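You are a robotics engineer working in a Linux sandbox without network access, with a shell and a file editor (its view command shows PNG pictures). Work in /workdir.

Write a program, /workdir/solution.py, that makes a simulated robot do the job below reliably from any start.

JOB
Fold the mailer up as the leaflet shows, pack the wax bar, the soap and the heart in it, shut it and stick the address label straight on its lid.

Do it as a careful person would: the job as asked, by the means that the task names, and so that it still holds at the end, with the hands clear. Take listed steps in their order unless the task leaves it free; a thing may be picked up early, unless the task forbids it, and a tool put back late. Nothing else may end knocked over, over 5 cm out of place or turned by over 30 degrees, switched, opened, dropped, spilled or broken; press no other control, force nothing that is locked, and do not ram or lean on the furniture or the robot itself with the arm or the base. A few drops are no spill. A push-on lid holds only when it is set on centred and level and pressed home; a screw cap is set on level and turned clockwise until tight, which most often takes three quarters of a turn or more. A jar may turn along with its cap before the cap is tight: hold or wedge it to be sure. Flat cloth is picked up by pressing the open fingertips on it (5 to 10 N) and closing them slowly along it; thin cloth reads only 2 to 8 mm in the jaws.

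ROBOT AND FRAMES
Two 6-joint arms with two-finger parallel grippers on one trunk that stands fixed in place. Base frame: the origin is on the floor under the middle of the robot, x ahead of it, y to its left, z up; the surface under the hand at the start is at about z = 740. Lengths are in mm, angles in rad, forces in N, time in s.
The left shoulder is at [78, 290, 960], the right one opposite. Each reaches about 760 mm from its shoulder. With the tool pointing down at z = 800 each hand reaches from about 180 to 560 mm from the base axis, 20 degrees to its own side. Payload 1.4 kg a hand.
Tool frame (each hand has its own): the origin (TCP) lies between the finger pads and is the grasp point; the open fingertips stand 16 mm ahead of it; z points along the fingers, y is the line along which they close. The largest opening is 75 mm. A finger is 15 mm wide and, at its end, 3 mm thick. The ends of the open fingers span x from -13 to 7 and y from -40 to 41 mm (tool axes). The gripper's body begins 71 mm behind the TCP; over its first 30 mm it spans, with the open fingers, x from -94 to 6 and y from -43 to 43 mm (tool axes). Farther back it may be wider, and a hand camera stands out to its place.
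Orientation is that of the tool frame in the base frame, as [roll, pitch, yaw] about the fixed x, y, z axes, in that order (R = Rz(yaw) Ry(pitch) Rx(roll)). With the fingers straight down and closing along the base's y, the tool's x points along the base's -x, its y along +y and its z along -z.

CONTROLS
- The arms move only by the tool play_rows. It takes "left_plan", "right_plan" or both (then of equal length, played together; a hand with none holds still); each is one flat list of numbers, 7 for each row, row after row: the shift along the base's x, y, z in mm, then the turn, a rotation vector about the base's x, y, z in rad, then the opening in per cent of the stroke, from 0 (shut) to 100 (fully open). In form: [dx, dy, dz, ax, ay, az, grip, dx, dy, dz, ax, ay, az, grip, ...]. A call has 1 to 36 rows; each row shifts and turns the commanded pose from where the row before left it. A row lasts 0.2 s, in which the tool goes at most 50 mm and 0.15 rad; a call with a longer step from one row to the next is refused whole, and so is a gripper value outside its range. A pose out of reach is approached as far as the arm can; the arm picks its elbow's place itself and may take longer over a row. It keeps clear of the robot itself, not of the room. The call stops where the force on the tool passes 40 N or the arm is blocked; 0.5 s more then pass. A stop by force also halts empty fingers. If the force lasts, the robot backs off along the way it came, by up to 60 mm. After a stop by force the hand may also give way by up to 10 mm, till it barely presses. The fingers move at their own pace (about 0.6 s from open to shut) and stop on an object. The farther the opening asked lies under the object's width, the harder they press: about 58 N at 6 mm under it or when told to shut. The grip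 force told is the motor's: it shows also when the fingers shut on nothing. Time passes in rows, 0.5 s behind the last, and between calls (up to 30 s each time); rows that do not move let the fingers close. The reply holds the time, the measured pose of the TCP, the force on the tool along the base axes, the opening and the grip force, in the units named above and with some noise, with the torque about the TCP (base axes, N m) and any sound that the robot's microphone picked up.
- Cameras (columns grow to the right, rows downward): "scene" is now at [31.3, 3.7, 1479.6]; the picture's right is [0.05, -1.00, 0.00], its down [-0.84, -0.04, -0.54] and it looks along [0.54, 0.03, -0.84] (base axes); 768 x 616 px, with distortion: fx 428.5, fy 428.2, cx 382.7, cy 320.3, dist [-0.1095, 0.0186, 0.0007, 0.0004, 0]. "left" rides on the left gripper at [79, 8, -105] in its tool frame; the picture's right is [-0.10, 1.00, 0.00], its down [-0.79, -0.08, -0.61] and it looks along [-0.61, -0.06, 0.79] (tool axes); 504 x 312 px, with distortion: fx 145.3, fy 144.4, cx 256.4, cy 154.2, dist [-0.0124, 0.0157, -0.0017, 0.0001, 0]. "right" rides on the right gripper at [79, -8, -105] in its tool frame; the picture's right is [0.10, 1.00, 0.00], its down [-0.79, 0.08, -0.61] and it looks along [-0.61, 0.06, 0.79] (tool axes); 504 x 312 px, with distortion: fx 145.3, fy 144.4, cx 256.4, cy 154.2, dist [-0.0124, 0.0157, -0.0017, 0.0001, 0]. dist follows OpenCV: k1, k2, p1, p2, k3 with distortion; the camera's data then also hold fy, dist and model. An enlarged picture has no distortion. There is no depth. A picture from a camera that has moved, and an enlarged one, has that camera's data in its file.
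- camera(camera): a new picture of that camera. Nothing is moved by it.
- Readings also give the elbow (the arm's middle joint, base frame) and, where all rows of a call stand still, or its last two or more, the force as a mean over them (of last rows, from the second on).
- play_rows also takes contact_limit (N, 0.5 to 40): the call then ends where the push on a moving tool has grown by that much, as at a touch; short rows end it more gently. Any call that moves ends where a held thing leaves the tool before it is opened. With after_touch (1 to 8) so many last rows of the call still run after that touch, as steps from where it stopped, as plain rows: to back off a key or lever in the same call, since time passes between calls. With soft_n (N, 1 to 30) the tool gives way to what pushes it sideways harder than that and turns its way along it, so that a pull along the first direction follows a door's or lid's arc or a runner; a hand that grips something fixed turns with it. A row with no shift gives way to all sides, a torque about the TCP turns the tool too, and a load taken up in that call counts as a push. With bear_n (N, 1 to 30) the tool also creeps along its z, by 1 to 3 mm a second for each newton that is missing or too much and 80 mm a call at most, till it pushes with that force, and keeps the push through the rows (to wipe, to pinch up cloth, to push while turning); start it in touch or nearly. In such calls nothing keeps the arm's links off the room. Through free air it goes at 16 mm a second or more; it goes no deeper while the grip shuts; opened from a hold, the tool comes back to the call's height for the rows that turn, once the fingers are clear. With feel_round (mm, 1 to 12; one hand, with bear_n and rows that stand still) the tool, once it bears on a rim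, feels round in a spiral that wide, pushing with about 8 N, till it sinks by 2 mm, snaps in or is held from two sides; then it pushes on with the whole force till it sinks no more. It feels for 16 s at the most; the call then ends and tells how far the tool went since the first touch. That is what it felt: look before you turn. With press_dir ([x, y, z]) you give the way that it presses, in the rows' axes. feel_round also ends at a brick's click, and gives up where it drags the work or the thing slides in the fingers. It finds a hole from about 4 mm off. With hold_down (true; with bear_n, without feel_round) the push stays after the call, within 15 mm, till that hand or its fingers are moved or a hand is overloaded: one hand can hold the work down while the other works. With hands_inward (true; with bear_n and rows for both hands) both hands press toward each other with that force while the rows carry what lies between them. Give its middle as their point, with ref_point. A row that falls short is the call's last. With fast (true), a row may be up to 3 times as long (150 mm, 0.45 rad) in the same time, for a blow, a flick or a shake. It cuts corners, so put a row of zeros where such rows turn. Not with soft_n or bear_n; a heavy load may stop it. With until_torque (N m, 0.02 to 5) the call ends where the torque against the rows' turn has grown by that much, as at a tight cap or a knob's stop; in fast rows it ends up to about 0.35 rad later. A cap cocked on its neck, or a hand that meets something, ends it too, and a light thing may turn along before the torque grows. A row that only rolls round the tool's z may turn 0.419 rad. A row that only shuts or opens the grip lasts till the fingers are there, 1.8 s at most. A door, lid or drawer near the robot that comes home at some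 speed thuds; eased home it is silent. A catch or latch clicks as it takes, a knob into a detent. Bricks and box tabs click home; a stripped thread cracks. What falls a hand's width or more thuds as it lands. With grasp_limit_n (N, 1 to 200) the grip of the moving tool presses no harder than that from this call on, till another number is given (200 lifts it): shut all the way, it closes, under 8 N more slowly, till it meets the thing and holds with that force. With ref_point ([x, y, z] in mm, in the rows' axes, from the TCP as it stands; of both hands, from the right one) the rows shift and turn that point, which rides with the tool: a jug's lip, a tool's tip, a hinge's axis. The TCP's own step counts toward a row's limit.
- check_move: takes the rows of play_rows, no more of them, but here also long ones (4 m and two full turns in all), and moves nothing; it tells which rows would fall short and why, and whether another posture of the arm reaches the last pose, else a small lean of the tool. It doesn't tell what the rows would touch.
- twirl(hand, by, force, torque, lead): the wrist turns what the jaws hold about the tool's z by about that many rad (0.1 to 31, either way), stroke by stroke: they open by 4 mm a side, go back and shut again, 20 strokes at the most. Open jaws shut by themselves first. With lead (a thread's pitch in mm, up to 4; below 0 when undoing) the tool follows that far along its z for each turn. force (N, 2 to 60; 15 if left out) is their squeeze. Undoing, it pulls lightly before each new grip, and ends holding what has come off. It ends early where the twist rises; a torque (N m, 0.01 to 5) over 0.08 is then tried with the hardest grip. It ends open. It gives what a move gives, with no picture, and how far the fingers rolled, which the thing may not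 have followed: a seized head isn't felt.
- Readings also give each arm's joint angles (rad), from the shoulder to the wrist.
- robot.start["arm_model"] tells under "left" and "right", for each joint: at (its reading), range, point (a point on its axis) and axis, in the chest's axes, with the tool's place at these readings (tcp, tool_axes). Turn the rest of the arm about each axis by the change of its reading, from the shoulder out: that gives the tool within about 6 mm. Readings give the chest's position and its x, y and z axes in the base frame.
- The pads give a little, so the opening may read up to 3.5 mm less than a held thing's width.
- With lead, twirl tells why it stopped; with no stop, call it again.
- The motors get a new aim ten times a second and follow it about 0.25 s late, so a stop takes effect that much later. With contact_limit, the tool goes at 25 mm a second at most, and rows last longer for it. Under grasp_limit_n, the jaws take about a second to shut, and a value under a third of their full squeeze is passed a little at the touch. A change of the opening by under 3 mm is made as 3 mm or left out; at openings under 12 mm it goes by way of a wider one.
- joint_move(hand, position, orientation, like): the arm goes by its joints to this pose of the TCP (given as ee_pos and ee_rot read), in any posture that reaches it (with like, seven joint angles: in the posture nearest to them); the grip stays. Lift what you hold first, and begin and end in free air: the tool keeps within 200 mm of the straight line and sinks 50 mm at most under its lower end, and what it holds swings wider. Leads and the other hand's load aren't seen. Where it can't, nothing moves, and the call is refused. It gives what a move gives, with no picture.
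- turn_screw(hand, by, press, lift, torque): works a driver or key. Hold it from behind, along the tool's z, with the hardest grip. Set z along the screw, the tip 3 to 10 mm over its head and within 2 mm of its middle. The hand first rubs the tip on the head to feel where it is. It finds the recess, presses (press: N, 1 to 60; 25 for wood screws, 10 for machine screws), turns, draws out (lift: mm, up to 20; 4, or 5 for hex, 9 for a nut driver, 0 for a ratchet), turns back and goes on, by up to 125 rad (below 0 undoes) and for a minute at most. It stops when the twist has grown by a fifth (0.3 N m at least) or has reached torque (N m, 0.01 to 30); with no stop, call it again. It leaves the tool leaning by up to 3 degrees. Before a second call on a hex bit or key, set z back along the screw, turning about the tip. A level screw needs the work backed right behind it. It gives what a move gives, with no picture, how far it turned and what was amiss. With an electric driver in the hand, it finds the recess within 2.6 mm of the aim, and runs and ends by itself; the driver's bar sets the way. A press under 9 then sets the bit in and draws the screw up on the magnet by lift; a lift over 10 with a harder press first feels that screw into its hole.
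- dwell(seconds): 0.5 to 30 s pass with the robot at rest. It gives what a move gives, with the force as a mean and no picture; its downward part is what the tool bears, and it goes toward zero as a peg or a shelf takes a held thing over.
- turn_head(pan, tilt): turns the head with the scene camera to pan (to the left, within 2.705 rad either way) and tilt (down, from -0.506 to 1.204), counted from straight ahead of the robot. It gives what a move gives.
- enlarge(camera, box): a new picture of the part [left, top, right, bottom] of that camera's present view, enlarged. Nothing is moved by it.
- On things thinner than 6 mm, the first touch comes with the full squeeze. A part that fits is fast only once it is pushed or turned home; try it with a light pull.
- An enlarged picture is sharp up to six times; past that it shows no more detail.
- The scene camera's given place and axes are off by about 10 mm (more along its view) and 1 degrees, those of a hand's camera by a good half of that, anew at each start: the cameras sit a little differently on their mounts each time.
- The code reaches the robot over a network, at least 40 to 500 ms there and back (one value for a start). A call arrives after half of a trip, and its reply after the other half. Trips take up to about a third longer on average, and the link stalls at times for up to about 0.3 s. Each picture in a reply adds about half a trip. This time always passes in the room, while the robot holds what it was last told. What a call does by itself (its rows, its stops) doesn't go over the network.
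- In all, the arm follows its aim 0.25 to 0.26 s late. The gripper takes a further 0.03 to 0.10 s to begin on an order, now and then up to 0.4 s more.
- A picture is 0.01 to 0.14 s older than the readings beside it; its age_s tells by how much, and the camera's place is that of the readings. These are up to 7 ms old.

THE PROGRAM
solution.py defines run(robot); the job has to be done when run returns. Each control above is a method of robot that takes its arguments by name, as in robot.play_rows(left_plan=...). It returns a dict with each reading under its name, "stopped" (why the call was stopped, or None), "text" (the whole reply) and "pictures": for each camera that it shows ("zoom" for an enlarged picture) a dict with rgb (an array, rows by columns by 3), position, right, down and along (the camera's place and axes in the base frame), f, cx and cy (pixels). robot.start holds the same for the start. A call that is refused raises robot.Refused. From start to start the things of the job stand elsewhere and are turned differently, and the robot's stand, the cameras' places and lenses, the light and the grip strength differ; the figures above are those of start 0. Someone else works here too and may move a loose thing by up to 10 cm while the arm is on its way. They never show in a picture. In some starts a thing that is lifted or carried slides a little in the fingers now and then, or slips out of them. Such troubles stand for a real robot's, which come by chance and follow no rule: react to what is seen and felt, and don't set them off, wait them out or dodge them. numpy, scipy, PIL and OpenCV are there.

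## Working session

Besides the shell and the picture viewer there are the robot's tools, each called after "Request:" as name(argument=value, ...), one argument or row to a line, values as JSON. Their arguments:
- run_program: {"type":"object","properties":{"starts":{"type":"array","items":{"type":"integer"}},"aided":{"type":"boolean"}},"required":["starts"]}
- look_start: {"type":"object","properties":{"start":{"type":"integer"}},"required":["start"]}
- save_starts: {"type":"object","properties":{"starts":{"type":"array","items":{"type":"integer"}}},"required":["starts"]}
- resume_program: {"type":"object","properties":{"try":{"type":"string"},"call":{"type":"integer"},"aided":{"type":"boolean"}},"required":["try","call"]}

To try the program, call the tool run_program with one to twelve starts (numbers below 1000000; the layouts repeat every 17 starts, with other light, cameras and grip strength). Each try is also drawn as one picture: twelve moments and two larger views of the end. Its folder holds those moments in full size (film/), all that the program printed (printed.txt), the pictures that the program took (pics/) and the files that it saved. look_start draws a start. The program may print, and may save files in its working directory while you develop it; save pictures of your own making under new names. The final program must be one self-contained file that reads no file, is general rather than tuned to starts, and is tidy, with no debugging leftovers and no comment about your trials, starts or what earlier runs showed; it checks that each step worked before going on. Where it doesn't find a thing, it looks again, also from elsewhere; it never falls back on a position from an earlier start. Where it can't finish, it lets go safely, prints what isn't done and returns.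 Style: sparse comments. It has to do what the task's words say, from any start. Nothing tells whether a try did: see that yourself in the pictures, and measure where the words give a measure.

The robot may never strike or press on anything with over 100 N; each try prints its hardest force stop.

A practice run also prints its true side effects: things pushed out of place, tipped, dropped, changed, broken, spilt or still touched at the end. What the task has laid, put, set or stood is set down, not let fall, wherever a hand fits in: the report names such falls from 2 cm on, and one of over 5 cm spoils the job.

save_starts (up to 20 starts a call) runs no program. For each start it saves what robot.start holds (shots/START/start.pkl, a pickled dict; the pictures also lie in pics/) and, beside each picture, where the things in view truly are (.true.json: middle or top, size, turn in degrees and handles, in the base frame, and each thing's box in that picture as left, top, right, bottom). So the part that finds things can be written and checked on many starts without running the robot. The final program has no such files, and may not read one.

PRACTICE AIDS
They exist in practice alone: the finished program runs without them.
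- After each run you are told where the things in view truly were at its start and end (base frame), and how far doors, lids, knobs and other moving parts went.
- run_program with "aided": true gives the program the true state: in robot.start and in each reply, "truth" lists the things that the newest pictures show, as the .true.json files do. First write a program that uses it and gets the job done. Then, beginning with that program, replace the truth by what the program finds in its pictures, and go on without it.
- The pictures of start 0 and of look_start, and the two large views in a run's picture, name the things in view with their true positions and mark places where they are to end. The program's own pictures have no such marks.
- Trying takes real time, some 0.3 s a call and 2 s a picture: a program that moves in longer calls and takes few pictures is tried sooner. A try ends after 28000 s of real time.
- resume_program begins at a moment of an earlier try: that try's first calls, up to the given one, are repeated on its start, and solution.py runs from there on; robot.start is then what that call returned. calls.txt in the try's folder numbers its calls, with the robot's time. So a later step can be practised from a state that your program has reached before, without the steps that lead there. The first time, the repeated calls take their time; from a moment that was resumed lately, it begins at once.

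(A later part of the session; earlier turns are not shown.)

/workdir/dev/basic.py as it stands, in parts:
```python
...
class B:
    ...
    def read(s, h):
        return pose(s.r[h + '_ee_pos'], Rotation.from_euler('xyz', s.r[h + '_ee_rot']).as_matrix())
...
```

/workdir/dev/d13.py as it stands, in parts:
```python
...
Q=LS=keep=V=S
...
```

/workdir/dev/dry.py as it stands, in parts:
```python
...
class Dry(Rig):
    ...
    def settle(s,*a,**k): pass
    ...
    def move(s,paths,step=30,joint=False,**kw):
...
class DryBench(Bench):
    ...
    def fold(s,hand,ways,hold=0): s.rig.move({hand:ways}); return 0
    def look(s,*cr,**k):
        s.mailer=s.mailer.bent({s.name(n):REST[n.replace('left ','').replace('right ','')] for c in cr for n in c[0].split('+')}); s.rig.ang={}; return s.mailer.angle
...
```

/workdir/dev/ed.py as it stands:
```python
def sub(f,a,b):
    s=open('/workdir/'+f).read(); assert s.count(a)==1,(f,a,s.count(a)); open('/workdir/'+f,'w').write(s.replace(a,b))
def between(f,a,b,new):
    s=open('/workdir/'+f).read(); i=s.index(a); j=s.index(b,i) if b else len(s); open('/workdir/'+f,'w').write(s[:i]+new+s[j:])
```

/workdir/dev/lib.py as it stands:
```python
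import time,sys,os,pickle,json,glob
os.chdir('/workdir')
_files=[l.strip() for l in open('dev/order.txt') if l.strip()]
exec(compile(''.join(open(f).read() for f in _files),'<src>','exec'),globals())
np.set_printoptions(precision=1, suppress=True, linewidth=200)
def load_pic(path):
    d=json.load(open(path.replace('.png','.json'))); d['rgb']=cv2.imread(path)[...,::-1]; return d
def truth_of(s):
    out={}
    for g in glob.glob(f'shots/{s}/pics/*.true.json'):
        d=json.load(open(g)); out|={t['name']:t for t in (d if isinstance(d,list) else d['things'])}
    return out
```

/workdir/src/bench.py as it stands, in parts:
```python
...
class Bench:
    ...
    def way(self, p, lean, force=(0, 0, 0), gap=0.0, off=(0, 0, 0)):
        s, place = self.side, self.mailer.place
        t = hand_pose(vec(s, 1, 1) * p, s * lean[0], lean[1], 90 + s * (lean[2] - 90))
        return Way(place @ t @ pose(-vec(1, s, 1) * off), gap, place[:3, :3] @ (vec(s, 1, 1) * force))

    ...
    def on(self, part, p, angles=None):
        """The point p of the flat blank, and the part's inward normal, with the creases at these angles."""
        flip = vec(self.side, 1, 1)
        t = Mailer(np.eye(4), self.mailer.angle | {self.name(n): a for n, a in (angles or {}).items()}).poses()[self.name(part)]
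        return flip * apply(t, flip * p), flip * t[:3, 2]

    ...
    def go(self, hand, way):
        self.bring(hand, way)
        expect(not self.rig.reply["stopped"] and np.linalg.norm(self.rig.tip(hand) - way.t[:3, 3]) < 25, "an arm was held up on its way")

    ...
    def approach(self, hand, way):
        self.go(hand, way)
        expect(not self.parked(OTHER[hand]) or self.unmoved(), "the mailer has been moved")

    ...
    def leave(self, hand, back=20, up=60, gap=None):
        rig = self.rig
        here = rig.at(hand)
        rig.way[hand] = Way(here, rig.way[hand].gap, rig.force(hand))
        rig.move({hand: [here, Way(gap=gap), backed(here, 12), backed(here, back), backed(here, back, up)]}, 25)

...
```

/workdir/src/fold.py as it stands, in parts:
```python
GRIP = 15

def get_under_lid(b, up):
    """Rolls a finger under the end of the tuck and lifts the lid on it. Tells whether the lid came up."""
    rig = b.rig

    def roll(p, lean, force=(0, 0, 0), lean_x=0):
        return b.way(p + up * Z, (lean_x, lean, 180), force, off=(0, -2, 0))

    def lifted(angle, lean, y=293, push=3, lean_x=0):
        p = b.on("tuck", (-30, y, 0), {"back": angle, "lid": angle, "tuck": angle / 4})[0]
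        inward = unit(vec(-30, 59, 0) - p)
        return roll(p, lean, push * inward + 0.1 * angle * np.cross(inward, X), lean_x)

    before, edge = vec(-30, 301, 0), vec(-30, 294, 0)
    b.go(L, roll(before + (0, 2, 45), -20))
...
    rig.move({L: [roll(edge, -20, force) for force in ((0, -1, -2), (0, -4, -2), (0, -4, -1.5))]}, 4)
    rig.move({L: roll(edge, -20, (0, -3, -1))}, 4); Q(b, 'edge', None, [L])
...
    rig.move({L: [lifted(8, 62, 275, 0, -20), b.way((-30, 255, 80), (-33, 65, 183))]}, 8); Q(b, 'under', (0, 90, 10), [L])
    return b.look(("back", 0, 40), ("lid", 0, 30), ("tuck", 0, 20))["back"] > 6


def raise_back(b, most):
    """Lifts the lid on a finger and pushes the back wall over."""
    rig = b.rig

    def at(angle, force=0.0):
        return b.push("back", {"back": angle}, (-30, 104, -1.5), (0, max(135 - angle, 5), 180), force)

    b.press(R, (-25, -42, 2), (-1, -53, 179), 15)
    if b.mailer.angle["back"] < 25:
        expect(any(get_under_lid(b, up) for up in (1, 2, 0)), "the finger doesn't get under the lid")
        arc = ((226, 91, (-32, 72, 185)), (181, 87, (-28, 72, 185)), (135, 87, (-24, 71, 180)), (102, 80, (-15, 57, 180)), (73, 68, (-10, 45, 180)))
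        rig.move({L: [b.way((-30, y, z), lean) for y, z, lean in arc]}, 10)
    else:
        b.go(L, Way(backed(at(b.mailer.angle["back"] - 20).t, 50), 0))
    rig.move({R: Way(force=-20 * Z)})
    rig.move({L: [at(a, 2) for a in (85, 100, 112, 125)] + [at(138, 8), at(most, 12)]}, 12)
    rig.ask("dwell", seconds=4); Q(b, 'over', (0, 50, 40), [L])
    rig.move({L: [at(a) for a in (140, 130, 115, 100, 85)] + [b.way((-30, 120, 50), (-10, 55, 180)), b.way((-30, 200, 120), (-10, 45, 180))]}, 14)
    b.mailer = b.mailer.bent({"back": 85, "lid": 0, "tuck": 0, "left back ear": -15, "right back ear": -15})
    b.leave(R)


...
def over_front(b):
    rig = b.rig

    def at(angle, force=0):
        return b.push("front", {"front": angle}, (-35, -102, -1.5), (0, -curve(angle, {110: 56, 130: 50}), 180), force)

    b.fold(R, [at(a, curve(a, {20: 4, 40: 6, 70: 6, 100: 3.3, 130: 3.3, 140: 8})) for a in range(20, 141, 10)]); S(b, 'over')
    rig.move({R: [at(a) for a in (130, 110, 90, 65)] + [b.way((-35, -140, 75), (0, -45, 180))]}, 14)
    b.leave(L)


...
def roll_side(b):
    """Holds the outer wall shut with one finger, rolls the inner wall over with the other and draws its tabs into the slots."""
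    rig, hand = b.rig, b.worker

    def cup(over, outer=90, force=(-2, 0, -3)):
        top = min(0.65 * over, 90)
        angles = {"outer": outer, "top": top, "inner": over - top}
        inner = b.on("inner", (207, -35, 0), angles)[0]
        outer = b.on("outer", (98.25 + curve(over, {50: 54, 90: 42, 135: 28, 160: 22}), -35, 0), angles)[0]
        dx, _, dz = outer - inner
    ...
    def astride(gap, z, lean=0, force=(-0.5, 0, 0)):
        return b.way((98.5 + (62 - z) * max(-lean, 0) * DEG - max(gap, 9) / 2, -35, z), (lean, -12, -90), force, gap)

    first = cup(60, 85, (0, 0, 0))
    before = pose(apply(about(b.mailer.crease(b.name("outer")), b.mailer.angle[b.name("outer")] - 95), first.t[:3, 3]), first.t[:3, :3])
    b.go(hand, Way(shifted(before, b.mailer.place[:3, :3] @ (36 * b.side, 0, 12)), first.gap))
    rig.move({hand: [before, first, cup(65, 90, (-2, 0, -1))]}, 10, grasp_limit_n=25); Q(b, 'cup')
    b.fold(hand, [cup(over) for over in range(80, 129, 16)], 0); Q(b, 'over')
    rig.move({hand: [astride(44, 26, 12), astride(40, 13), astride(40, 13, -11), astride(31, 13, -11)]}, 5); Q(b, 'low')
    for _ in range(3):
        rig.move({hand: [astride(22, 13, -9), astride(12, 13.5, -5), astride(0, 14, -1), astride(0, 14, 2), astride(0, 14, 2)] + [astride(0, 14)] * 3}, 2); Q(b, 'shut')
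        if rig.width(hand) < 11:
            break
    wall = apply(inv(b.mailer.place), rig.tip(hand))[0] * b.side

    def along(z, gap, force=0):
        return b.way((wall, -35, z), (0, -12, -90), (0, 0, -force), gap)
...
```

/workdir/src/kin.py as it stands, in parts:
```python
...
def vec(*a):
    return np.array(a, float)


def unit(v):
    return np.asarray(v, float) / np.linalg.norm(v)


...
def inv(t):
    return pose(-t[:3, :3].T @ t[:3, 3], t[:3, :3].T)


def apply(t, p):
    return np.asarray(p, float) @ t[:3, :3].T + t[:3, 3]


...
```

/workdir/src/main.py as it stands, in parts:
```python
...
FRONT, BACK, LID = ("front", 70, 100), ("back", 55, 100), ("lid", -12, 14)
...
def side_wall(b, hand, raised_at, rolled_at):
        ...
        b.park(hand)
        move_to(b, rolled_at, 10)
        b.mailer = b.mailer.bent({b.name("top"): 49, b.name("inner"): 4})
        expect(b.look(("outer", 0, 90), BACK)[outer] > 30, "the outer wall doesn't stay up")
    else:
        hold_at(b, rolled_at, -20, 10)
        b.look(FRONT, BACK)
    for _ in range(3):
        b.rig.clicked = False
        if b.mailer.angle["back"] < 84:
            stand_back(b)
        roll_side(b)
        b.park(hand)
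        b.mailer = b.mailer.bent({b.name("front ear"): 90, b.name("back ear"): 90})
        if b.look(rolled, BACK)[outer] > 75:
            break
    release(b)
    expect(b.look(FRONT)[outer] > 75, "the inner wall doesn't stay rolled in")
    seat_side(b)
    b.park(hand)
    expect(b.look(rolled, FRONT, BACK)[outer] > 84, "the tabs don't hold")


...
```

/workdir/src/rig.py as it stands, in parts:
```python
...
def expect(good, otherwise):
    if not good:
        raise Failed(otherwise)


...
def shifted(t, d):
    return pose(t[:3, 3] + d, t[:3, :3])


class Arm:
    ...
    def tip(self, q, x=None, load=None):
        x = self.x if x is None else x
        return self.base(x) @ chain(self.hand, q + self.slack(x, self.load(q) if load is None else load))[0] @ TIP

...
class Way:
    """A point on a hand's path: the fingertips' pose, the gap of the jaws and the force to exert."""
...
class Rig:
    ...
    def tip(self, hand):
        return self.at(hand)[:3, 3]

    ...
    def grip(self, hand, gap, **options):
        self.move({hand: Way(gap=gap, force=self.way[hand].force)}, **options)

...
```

```bash
cd /workdir; cat > /tmp/e.py <<'EOF'
exec(open('dev/ed.py').read())
f='src/fold.py'
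s=open(f).read()
i=s.index('def get_under_lid'); j=s.index('def raise_back')
s=s[:i]+'''def get_under_lid(b, up, push):
    """Rolls a finger under the end of the tuck and lifts the lid on it. Tells whether the lid came up."""
    rig, offset = b.rig, up * Z

    def roll(p, lean, force=(0, 0, 0), lean_x=0):
        return b.way(p + offset, (lean_x, lean, 180), force, off=(0, -2, 0))

    def lifted(angle, lean, y=293, push=push, lean_x=0):
        p = b.on("tuck", (-30, y, 0), {"back": angle, "lid": angle, "tuck": angle / 4})[0]
        inward = unit(vec(-30, 59, 0) - p)
        return roll(p, lean, push * inward + 0.1 * angle * np.cross(inward, X), lean_x)

    before, edge = vec(-30, 301, 0), vec(-30, 294, 0)
    b.go(L, roll(before + (0, 2, 45), -20))
    rig.move({L: [roll(before + (0, 1, 15), -20), roll(before, -20), roll(before, -20, (0, 0, -2))]}, 8); Q(b, 'table', None, [L])
    rig.move({L: [roll(edge, -20, force) for force in ((0, -1, -2), (0, -4, -2), (0, -4, -1.5))]}, 4)
    rig.move({L: roll(edge, -20, (0, -3, -1))}, 4); Q(b, 'edge', None, [L])
    felt = (rig.tip(L) - roll(edge, -20).t[:3, 3]) @ b.mailer.place[:3, :3]
    offset = offset + np.clip(felt * (0, 1, 0.6), (0, -6, -1), (0, 0, 2))
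    rig.move({L: [roll(edge, -5, (0, -3, -0.5)), lifted(0.5, 5), lifted(1.5, 20), lifted(2.5, 56), lifted(4, 62, 275, 1)]}, 4); Q(b, 'rolled', None, [L])
    rig.move({L: [lifted(8, 62, 275, 0, -20), b.way((-30, 255, 80), (-33, 65, 183))]}, 8); Q(b, 'under', (0, 90, 10), [L])
    return b.look(("back", 0, 40), ("lid", 0, 30), ("tuck", 0, 20))["back"] > 6


'''+s[j:]
s=s.replace('expect(any(get_under_lid(b, up) for up in (1, 2, 0)), ','expect(any(get_under_lid(b, *how) for how in ((1, 3.5), (2, 5), (0, 4.5))), ')
s=s.replace('{20: 4, 40: 6, 70: 6, 100: 3.3, 130: 3.3, 140: 8}','{20: 4, 40: 6, 90: 6, 110: 3.5, 130: 3.5, 140: 8}')
i=s.index("    rig.move({hand: [astride(44, 26, 12)"); 
s=s[:i]+'''    rig.move({hand: [astride(44, 26, 12), astride(40, 13), astride(40, 13, -11)]}, 5)
    for squeeze in (4, 6, 8):
        rig.move({hand: astride(31, 13, -11)}, 5, grasp_limit_n=25); Q(b, 'low')
        closing = [astride(22, 13, -9), astride(12, 13.5, -5), astride(0, 14, -1)] + [astride(0, 14, 2)] * 2 + [astride(0, 14)] * 3
        rig.move({hand: closing}, 2); Q(b, 'shut')
        draw_down(b, squeeze)
        if rig.clicked:
            break
    rig.move({hand: [Way(gap=20), Way(shifted(rig.way[hand].t, 3 * Z), 40), Way(shifted(rig.way[hand].t, 35 * Z), 60),
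                     b.way((110, -35, 125), (15, -12, -90), gap=70)]}, 12, grasp_limit_n=GRIP); Q(b, 'off')


def draw_down(b, squeeze):
    """Slides a light grip down the rolled wall, which draws its tabs into the slots."""
    rig, hand = b.rig, b.worker
    wall = apply(inv(b.mailer.place), rig.tip(hand))[0] * b.side

    def along(z, gap, force=0):
        return b.way((wall, -35, z), (0, -12, -90), (0, 0, -force), gap)

    rig.move({hand: [Way(gap=15)] * 2 + [along(18, 15)]}, 8); Q(b, 'open')
    rig.grip(hand, 0, grasp_limit_n=squeeze); Q(b, 'light')
    rig.move({hand: [along(5, 0, 19), along(5, 0, 19), along(5, 0)]}, 3); Q(b, 'down')


def seat_side(b):
    """Presses the side wall's top home, at other places too as long as the tabs haven't clicked."""
    rig, hand = b.rig, b.worker

    def at(x, z):
        return b.way((x, -22, z), (-2, -18, 0))

    b.approach(hand, at(93, 90))
    for x in (93, 90, 95):
        rig.move({hand: [Way(), at(x, 74)]}, 8)
        rig.settle(hand, at(x, 74).t[:3, 3])
        rig.move({hand: [Way(shifted(rig.way[hand].t, -9 * Z), force=-f * Z) for f in (0, 5)]}, 6); Q(b, 'on')
        for force in (12, 19):
            rig.move({hand: Way(force=-force * Z)}); Q(b, 'f%d' % force)
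        if rig.clicked:
            break
    b.leave(hand); Q(b, 'off')
'''
s=s.replace('"""Holds the outer wall shut with one finger, rolls the inner wall over with the other and draws its tabs into the slots."""','"""Holds the outer wall shut with one finger, rolls the inner wall over with the other and squeezes the two together."""')
open(f,'w').write(s)
f='src/main.py'
sub(f,'''        b.rig.clicked = False
''','''        b.rig.clicked &= b.mailer.angle[outer] > 75
''')
sub(f,'''    expect(b.look(rolled, FRONT, BACK)[outer] > 84, "the tabs don't hold")''','''    expect(b.look(rolled, FRONT, BACK)[outer] > 84 and b.rig.clicked, "the tabs haven't clicked home")''')
EOF
python3 /tmp/e.py; python3 dev/d13.py 'back|wall'; cat dev/dry.py | head -60
```

```text
back 0 : L:tuck -41, L:lid -41, R:tuck -33, L:left wing -25, R:lid -22
wallL 0 : R:front -7
wallL 1 : L:left wing -8, R:front -4
wallL 2 : L:left inner -6, R:front -4
wallL 3 : L:left inner -22, L:left front ear -11, L:left outer -4, R:front -4, L:left back ear -3, apart -2, L:left top -2
wallL 4 : 
wallR 0 : L:front -4
wallR 1 : R:right inner -6, L:front -4, R feeder -3
wallR 2 : R:right inner -22, R:right front ear -10, apart -6, L:front -4, R:right outer -4, R:right back ear -3, R:right top -2
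wallR 3 : 
exec(open('/workdir/dev/lib.py').read())
def log(*a): print(*a)
def show(*a): pass
def checkpoint(*a): pass
def S(b,tag,*a,**k): print('--',tag)
P=Q=S
REST={'front':79,'back':78,'front ear':98,'back ear':98,'wing':90,'tuck':80,'lid':0,'outer':51,'top':26,'inner':29}
class FakeRobot:
    def __getattr__(s,k): return lambda **kw: {'text':'','stopped':None}
class Dry(Rig):
    quiet=True
    def __init__(s):
        s.robot=FakeRobot(); s.arm={h:Arm(h) for h in HANDS}; s.way={h:Way(PARK[h],0) for h in HANDS}; s.ang={}; s.clicked=False; s.rel=None; s.worst={}
    def at(s,h): return s.way[h].t
    def width(s,h): return max(s.way[h].gap,2.5)
    def force(s,h): return s.way[h].force
    def ask(s,*a,**k): pass
    def settle(s,*a,**k): pass
    def check(s,ways,ang,moving):
        m=s.b.mailer.bent(ang); poses=m.poses(); out={}
        sh={h:Shape(s.arm[h],w.t,w.gap) for h,w in ways.items()}; cmd={}
        for h,w in ways.items():
            q,_=s.arm[h].joints(w.t); cmd[h]=Shape(s.arm[h],s.arm[h].tip(q+s.arm[h].lever(q)@w.force/s.GAIN),w.gap) if w.force.any() else sh[h]
        for h,w in ways.items():
            k=h[0].upper()
            if not s.carrying:
              for n in PANELS:
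                d=apply(poses[n],PANELS[n].dots); r=np.min([np.linalg.norm(d-apply(w.t,(0,j*w.gap/2,0)),axis=1) for j in (1,-1)],0); ok=(r>14)&(r<330)
                if ok.any(): out[k+':'+n]=(sh[h].distance(d[ok])-1.35-np.minimum(8,0.1*r[ok]-1)).min()
            if h in moving:
                bl=sh[h].balls()[:-7]
                out[k+' room']=min(sh[h].room,cmd[h].room+.08)*100-12; out[k+' table']=sh[h].off_table()-8; out[k+' trunk']=cmd[h].off_trunk()-12
                out[k+' feeder']=(np.maximum(bl[:,1]+270,bl[:,2]-820)-bl[:,3]).min()-8; out[k+' leaflet']=(680+0.2*(bl[:,2]-740)-bl[:,0]-bl[:,3]).min()-10
        out['apart']=min(sh[L].apart(sh[R]),cmd[L].apart(cmd[R]))-15
        return out
    carrying=False
    def move(s,paths,step=30,joint=False,**kw):
        paths={h:p if isinstance(p,list) else [p] for h,p in paths.items() if p is not None}
        for i,(here,there) in enumerate(s.legs(paths)):
            a0=s.ang; a1=dict(a0)
            for p in paths.values(): a1|=getattr(p[min(i,len(p)-1)],'angles',{})
            worst={}
            for u in ((.25,.5,.75,1) if joint else (.5,1)):
                ways=dict(s.way)
                for h,w in there.items():
                    t=blend(here[h].t,w.t,u)
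                    if joint: qa,qb=(s.arm[h].joints(x.t)[0] for x in (here[h],w)); t=s.arm[h].tip(qa+(qb-qa)*u)
                    ways[h]=Way(t,w.gap,w.force)
                for k,v in s.check(ways,{n:a0.get(n,s.b.mailer.angle[n])*(1-u)+a*u for n,a in a1.items()},there).items(): worst[k]=min(worst.get(k,99),v)
            s.ang=a1; s.way|=there
            bad=sorted((v,k) for k,v in worst.items() if v<0)
            for v,k in bad: s.worst[k]=min(s.worst.get(k,0),v)
            if s.quiet!=2 and (bad or not s.quiet):
                print(' '.join(f"{h[0].upper()}{np.round(apply(inv(s.b.mailer.place),w.t[:3,3])).astype(int)} q{np.round(np.degrees(s.arm[h].joints(w.t)[0])).astype(int)}" for h,w in there.items()),'J' if joint else '',', '.join(f'{k} {v:.0f}' for v,k in bad[:5]))
        return True
    def travel(s,paths,**kw): return s.move(paths,joint=True)
class DryBench(Bench):
    def push(s,part,angles,*a,**k):
        w=super().push(part,angles,*a,**k); w.angles={s.name(n):v for n,v in angles.items()}; return w
    def fold(s,hand,ways,hold=0): s.rig.move({hand:ways}); return 0
```

```bash
cd /workdir && cat dev/b.sh && cat dev/order.txt && wc -l src/*.py && cat dev/shadow.py
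```

```text
#!/bin/bash
cd /workdir; cat $(cat dev/order.txt) dev/dev.py "$@" > solution.py; python3 -m py_compile solution.py
src/kin.py
src/vis0.py
src/blank.py
src/rig.py
src/model.py
src/track.py
src/calib.py
src/slide.py
src/bench.py
src/fold.py
src/shut.py
src/goods.py
src/label.py
src/main.py
  169 src/bench.py
   10 src/blank.py
   51 src/calib.py
  213 src/fold.py
  250 src/goods.py
  102 src/kin.py
  163 src/label.py
  229 src/main.py
  141 src/model.py
  266 src/rig.py
   82 src/shut.py
  124 src/slide.py
  146 src/track.py
  161 src/vis0.py
 2107 total
def snap(rig,p,rad=200,tag=''): pass
def hsnap(rig,h,box=None): pass
def Q(b,tag,p=None,hands=None): show(b.rig,tag,b.mailer.place,hands or [b.worker])
def V(b,tag,pic=True): Q(b,tag)
def LS(b,place,tag,hand=True): show(b.rig,tag,place,[R])
def run(robot): drive(robot)
```

```bash
cd /workdir && dev/b.sh dev/shadow.py && python3 dev/d13.py 2>&1 | tail -20; cat dev/dev.py; cat dev/m.sh
```

```text
wallR 0 : L:front -4
wallR 1 : R:right inner -6, L:front -4, R feeder -3
wallR 2 : R:right inner -22, R:right front ear -10, apart -6, L:front -4, R:right outer -4, R:right back ear -3, R:right top -2
wallR 3 : 
tuck 0 : L:front -4
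tuck 1 : R:tuck -7, L:front -4
tuck 2 : L:front -4
wingR 0 : L:front -4
wingR 1 : L:front -4, R:right wing -4, R:tuck -3
wingR 2 : L:front -4
wingL 0 : R:front -4
wingL 1 : R:front -4, L:left wing -4, L:tuck -3
wingL 2 : R:front -4
pack 0 : 
pack 1 : 
pack 2 : 
pack 3 : 
pack 4 : L:right wing -5
pack 5 : L:left wing -4
pack 6 : L:tuck -18, L:lid -6

import os, sys, time, pickle, traceback
np.set_printoptions(precision=1, suppress=True, linewidth=200)
LOG = open('log.txt', 'w')
def log(*a):
    print(*[round(float(v), 2) if isinstance(v, (float, np.floating)) else v for v in a], file=LOG, flush=True)

class Spy:
    def __init__(s, robot, n=0):
        s._r = robot; s.n = n; s.truth = robot.start.get('truth'); s.start = robot.start; s.Refused = robot.Refused; s.t = 0
    def __getattr__(s, k):
        f = getattr(s._r, k)
        def g(**kw):
            s.n += 1
            r = f(**kw)
            if r.get('truth'): s.truth = r['truth']
            s.t = r.get('time_s', s.t)
            if r.get('stopped'): log('   STOP', s.n, r['stopped'][:150])
            if k != 'play_rows' and 'heard' in r['text']: log('   HEARD', s.n, k, [l for l in r['text'].split('\n') if 'heard' in l])
            if k == 'play_rows':
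                for l in r['text'].split('\n'):
                    if not l.startswith(('time_s', 'left_', 'right_', 'chest', 'head pan', 'left joints', 'right joints', 'stopped', 'stops so far')): log('   TEXT', s.n, l[:170])
            return r
        return g

def _pack(o):
    if isinstance(o, Spy): return ('@robot',)
    if type(o) is globals().get(type(o).__name__) and type(o).__module__ == __name__ and hasattr(o, '__dict__'):
        return ('@obj', type(o).__name__, {k: _pack(v) for k, v in o.__dict__.items()})
    if isinstance(o, dict): return {k: _pack(v) for k, v in o.items() if k not in ('pictures',)}
    if isinstance(o, list): return [_pack(v) for v in o]
    return o
def _unpack(o, robot):
    if isinstance(o, tuple) and len(o) and isinstance(o[0], str) and o[0] == '@robot': return robot
    if isinstance(o, tuple) and len(o) and isinstance(o[0], str) and o[0] == '@obj':
        x = object.__new__(globals()[o[1]]); x.__dict__.update({k: _unpack(v, robot) for k, v in o[2].items()}); return x
    if isinstance(o, dict): return {k: _unpack(v, robot) for k, v in o.items()}
    if isinstance(o, list): return [_unpack(v, robot) for v in o]
    return o
def checkpoint(name, state, spy):
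    log('CHECKPOINT', name, 'call', spy.n, 't', spy.t, 'cpu', round(time.process_time()))
    pickle.dump((spy.n, _pack(state)), open(f'cp_{name}.pkl', 'wb'))
def restore(path, robot):
    n, st = pickle.load(open('/workdir/runs/' + path, 'rb')); spy = Spy(robot, n)
    return _unpack(st, spy), spy
_last = {}
def angles(spy):
    now = {t['name'].replace('mailer ', '').replace('left ', 'L').replace('right ', 'R').replace(' wall', '').replace(' ear', 'E').replace('wall ',''): round(t['now']) for t in spy.truth or [] if 'now' in t}
    now |= {'@': (*[round(c) for c in t['centre']], round(t['yaw']), t['tilt']) for t in spy.truth or [] if t['name'] == 'mailer'}
    out = ' '.join(f'{k}={v}' for k, v in now.items() if (v != _last.get(k) if k == '@' else abs(v - _last.get(k, 0)) > 1))
    _last.update({k: v for k, v in now.items() if k == '@' or abs(v - _last.get(k, 0)) > 1})
    return [out]
def show(rig, tag, B=None, hands=HANDS):
    Bi = inv(B) if B is not None else np.eye(4)
    log(rig.robot.n, tag, *[f"{h[0].upper()}{apply(Bi, rig.tip(h))} e{Bi[:3,:3]@(rig.tip(h)-rig.way[h].t[:3,3])} f{Bi[:3,:3]@rig.force(h)} g{rig.width(h)}" for h in hands])
def brief(m):
    return f"[{m.place[0,3]:.1f} {m.place[1,3]:.1f} {yaw_of(m.place):.1f}] "+' '.join(f"{k.replace('left ','L').replace('right ','R').replace(' ear','E')}={v:.1f}" for k,v in m.angle.items() if abs(v)>0.05)
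_k = [0]
def snap(rig, p, rad=200, tag=''):
    v = rig.close_up(np.asarray(p, float), rad); log(rig.robot.n, '  snap', _k[0], tag, *angles(rig.robot)); cv2.imwrite(f's{_k[0]:02d}.jpg', v.rgb[..., ::-1]); _k[0] += 1
    return v
def hsnap(rig, h, box=None):
    v = rig.hand_view(h, box); log(rig.robot.n, '  hsnap', _k[0], *angles(rig.robot)); cv2.imwrite(f's{_k[0]:02d}.jpg', v.rgb[..., ::-1]); _k[0] += 1
    return v
def overlay(view, m, hidden=None):
    im = view.rgb.copy()
    e = Edges(view, m, PANELS, np.zeros((view.h, view.w), np.float32) if hidden is None else hidden)
    if hidden is not None: im[hidden > .5] //= 2
    for p, ev in zip(e.uv, e.evidence()): cv2.circle(im, tuple(np.int32(p * 8)), 12, (255, 255, 0) if ev > .5 else (255, 0, 255), -1, cv2.LINE_AA, 3)
    return im
def keep(im):
    cv2.imwrite(f's{_k[0]:02d}.jpg', im[..., ::-1]); _k[0] += 1
def S(b, tag, p=(0, 20, 50), rad=230):
    show(b.rig, tag, b.mailer.place); snap(b.rig, apply(b.mailer.place, p), rad)
def recentre(b):
    rig=b.rig; d=np.append(np.mean([a.x[6:8] for a in rig.arm.values()],0),0)
    for h,a in rig.arm.items(): a.x[6:9]-=d; rig.way[h]=Way(shifted(rig.way[h].t,-d),rig.way[h].gap,rig.way[h].force)
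    rig.scene.pose=shifted(rig.scene.pose,-d); rig.scene_fix=inv(rig.scene.given)@rig.scene.pose; b.mailer.place=shifted(b.mailer.place,-d)
def P(b,tag):
    out=[]
    for p in ((0,70,50),(0,-62,40),(95*b.side,0,60)): b.rig.close_up(apply(b.mailer.place,p),25); out+=angles(b.rig.robot)
    show(b.rig,tag+' '+' '.join(out),b.mailer.place)
DEEP=False
def Q(b,tag,p=None,hands=None):
    b.rig.close_up(apply(b.mailer.place,(92*b.side,0,50) if p is None else p),25)
    show(b.rig,tag+' '+angles(b.rig.robot)[0],b.mailer.place,hands or [b.worker])
def resync(b):
    rig=b.rig; rig.reply=rig.robot.start; rig.clicked=False
    for h in HANDS:
        t=rig.sent[h]; off=np.linalg.norm(rig.reading(h)[:3,3]-t[:3,3])
        rig.ask('joint_move',hand=h,position=[float(v) for v in t[:3,3]],orientation=[float(v) for v in Rotation.from_matrix(t[:3,:3]).as_euler('xyz')])
        log('resync',h,off,np.linalg.norm(rig.reading(h)[:3,3]-t[:3,3]))
    b.look()
def LS(b,place,tag,hand=True):
    snap(b.rig,b.rig.tip(R)+(20,0,0),110); show(b.rig,tag+' '+str([(t['centre'],t['yaw'],t['tilt'],t['foot_top_z']) for t in b.rig.robot.truth or [] if t['name']=='address label']),place,[R])
    if hand: hsnap(b.rig,R,[150,90,360,220])
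def parked(b):
    rig=b.rig; rig.reply=rig.robot.start
    for h in HANDS: rig.rest(h,0)
    resync(b)
SHUT={'lid':91,'tuck':88,'back':90,'front':90,'left wing':89,'right wing':89}
def drive(robot, cp=None, first=0, last=13, prep=None):
    if cp: 
        (b,),robot=restore(cp,robot); b.tries=0
        if prep: prep(b)
        else: resync(b)
    else:
        pass
        robot=Spy(robot); b=survey(Rig(robot)); checkpoint('survey',[b],robot)
    for i,(name,*step) in list(enumerate(STEPS))[first:last+1]:
        try:
            log('====',i,name); carry_out(b,*step); checkpoint(str(i),[b],robot)
        except Exception as e:
            log('FAILED',traceback.format_exc()[-700:])
            break
def V(b,tag,pic=True):
    if pic: snap(b.rig,apply(b.mailer.place,(0,0,110)),150); hsnap(b.rig,b.worker,[130,40,380,195])
    else: b.rig.close_up(apply(b.mailer.place,(0,-40,110)),60)
    show(b.rig,tag+' '+angles(b.rig.robot)[0],b.mailer.place,[b.worker])

EXTRA=[0]; _low={}
def low_room(rig,h,t):
    q,room=rig.arm[h].joints(t)
    if room<0.06 and room<_low.get((rig.robot.n,h),1)-0.03: _low[rig.robot.n,h]=room; log('  LOWROOM',rig.robot.n+1,h,room,np.degrees(q).round())
#!/bin/bash
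# compact logs of the last n runs (or given dirs); optional grep pattern in $G
cd /workdir; if [[ $1 =~ ^[0-9]{1,2}$ ]]; then ds=$(ls -d runs/* | tail -$1); else ds=$(ls -d runs/$1*); fi
for d in $ds; do echo "## $d"; sed -E "s/ [LR]?(front|back|frontE|backE|outer|top|inner)=(89|90)(\.[0-9])?\b//g; s/'//g; s/np.float64//g; s/array//g; s/  +/ /g" $d/log.txt | grep -E "${G:-.}" | cut -c1-${W:-170}; done
```

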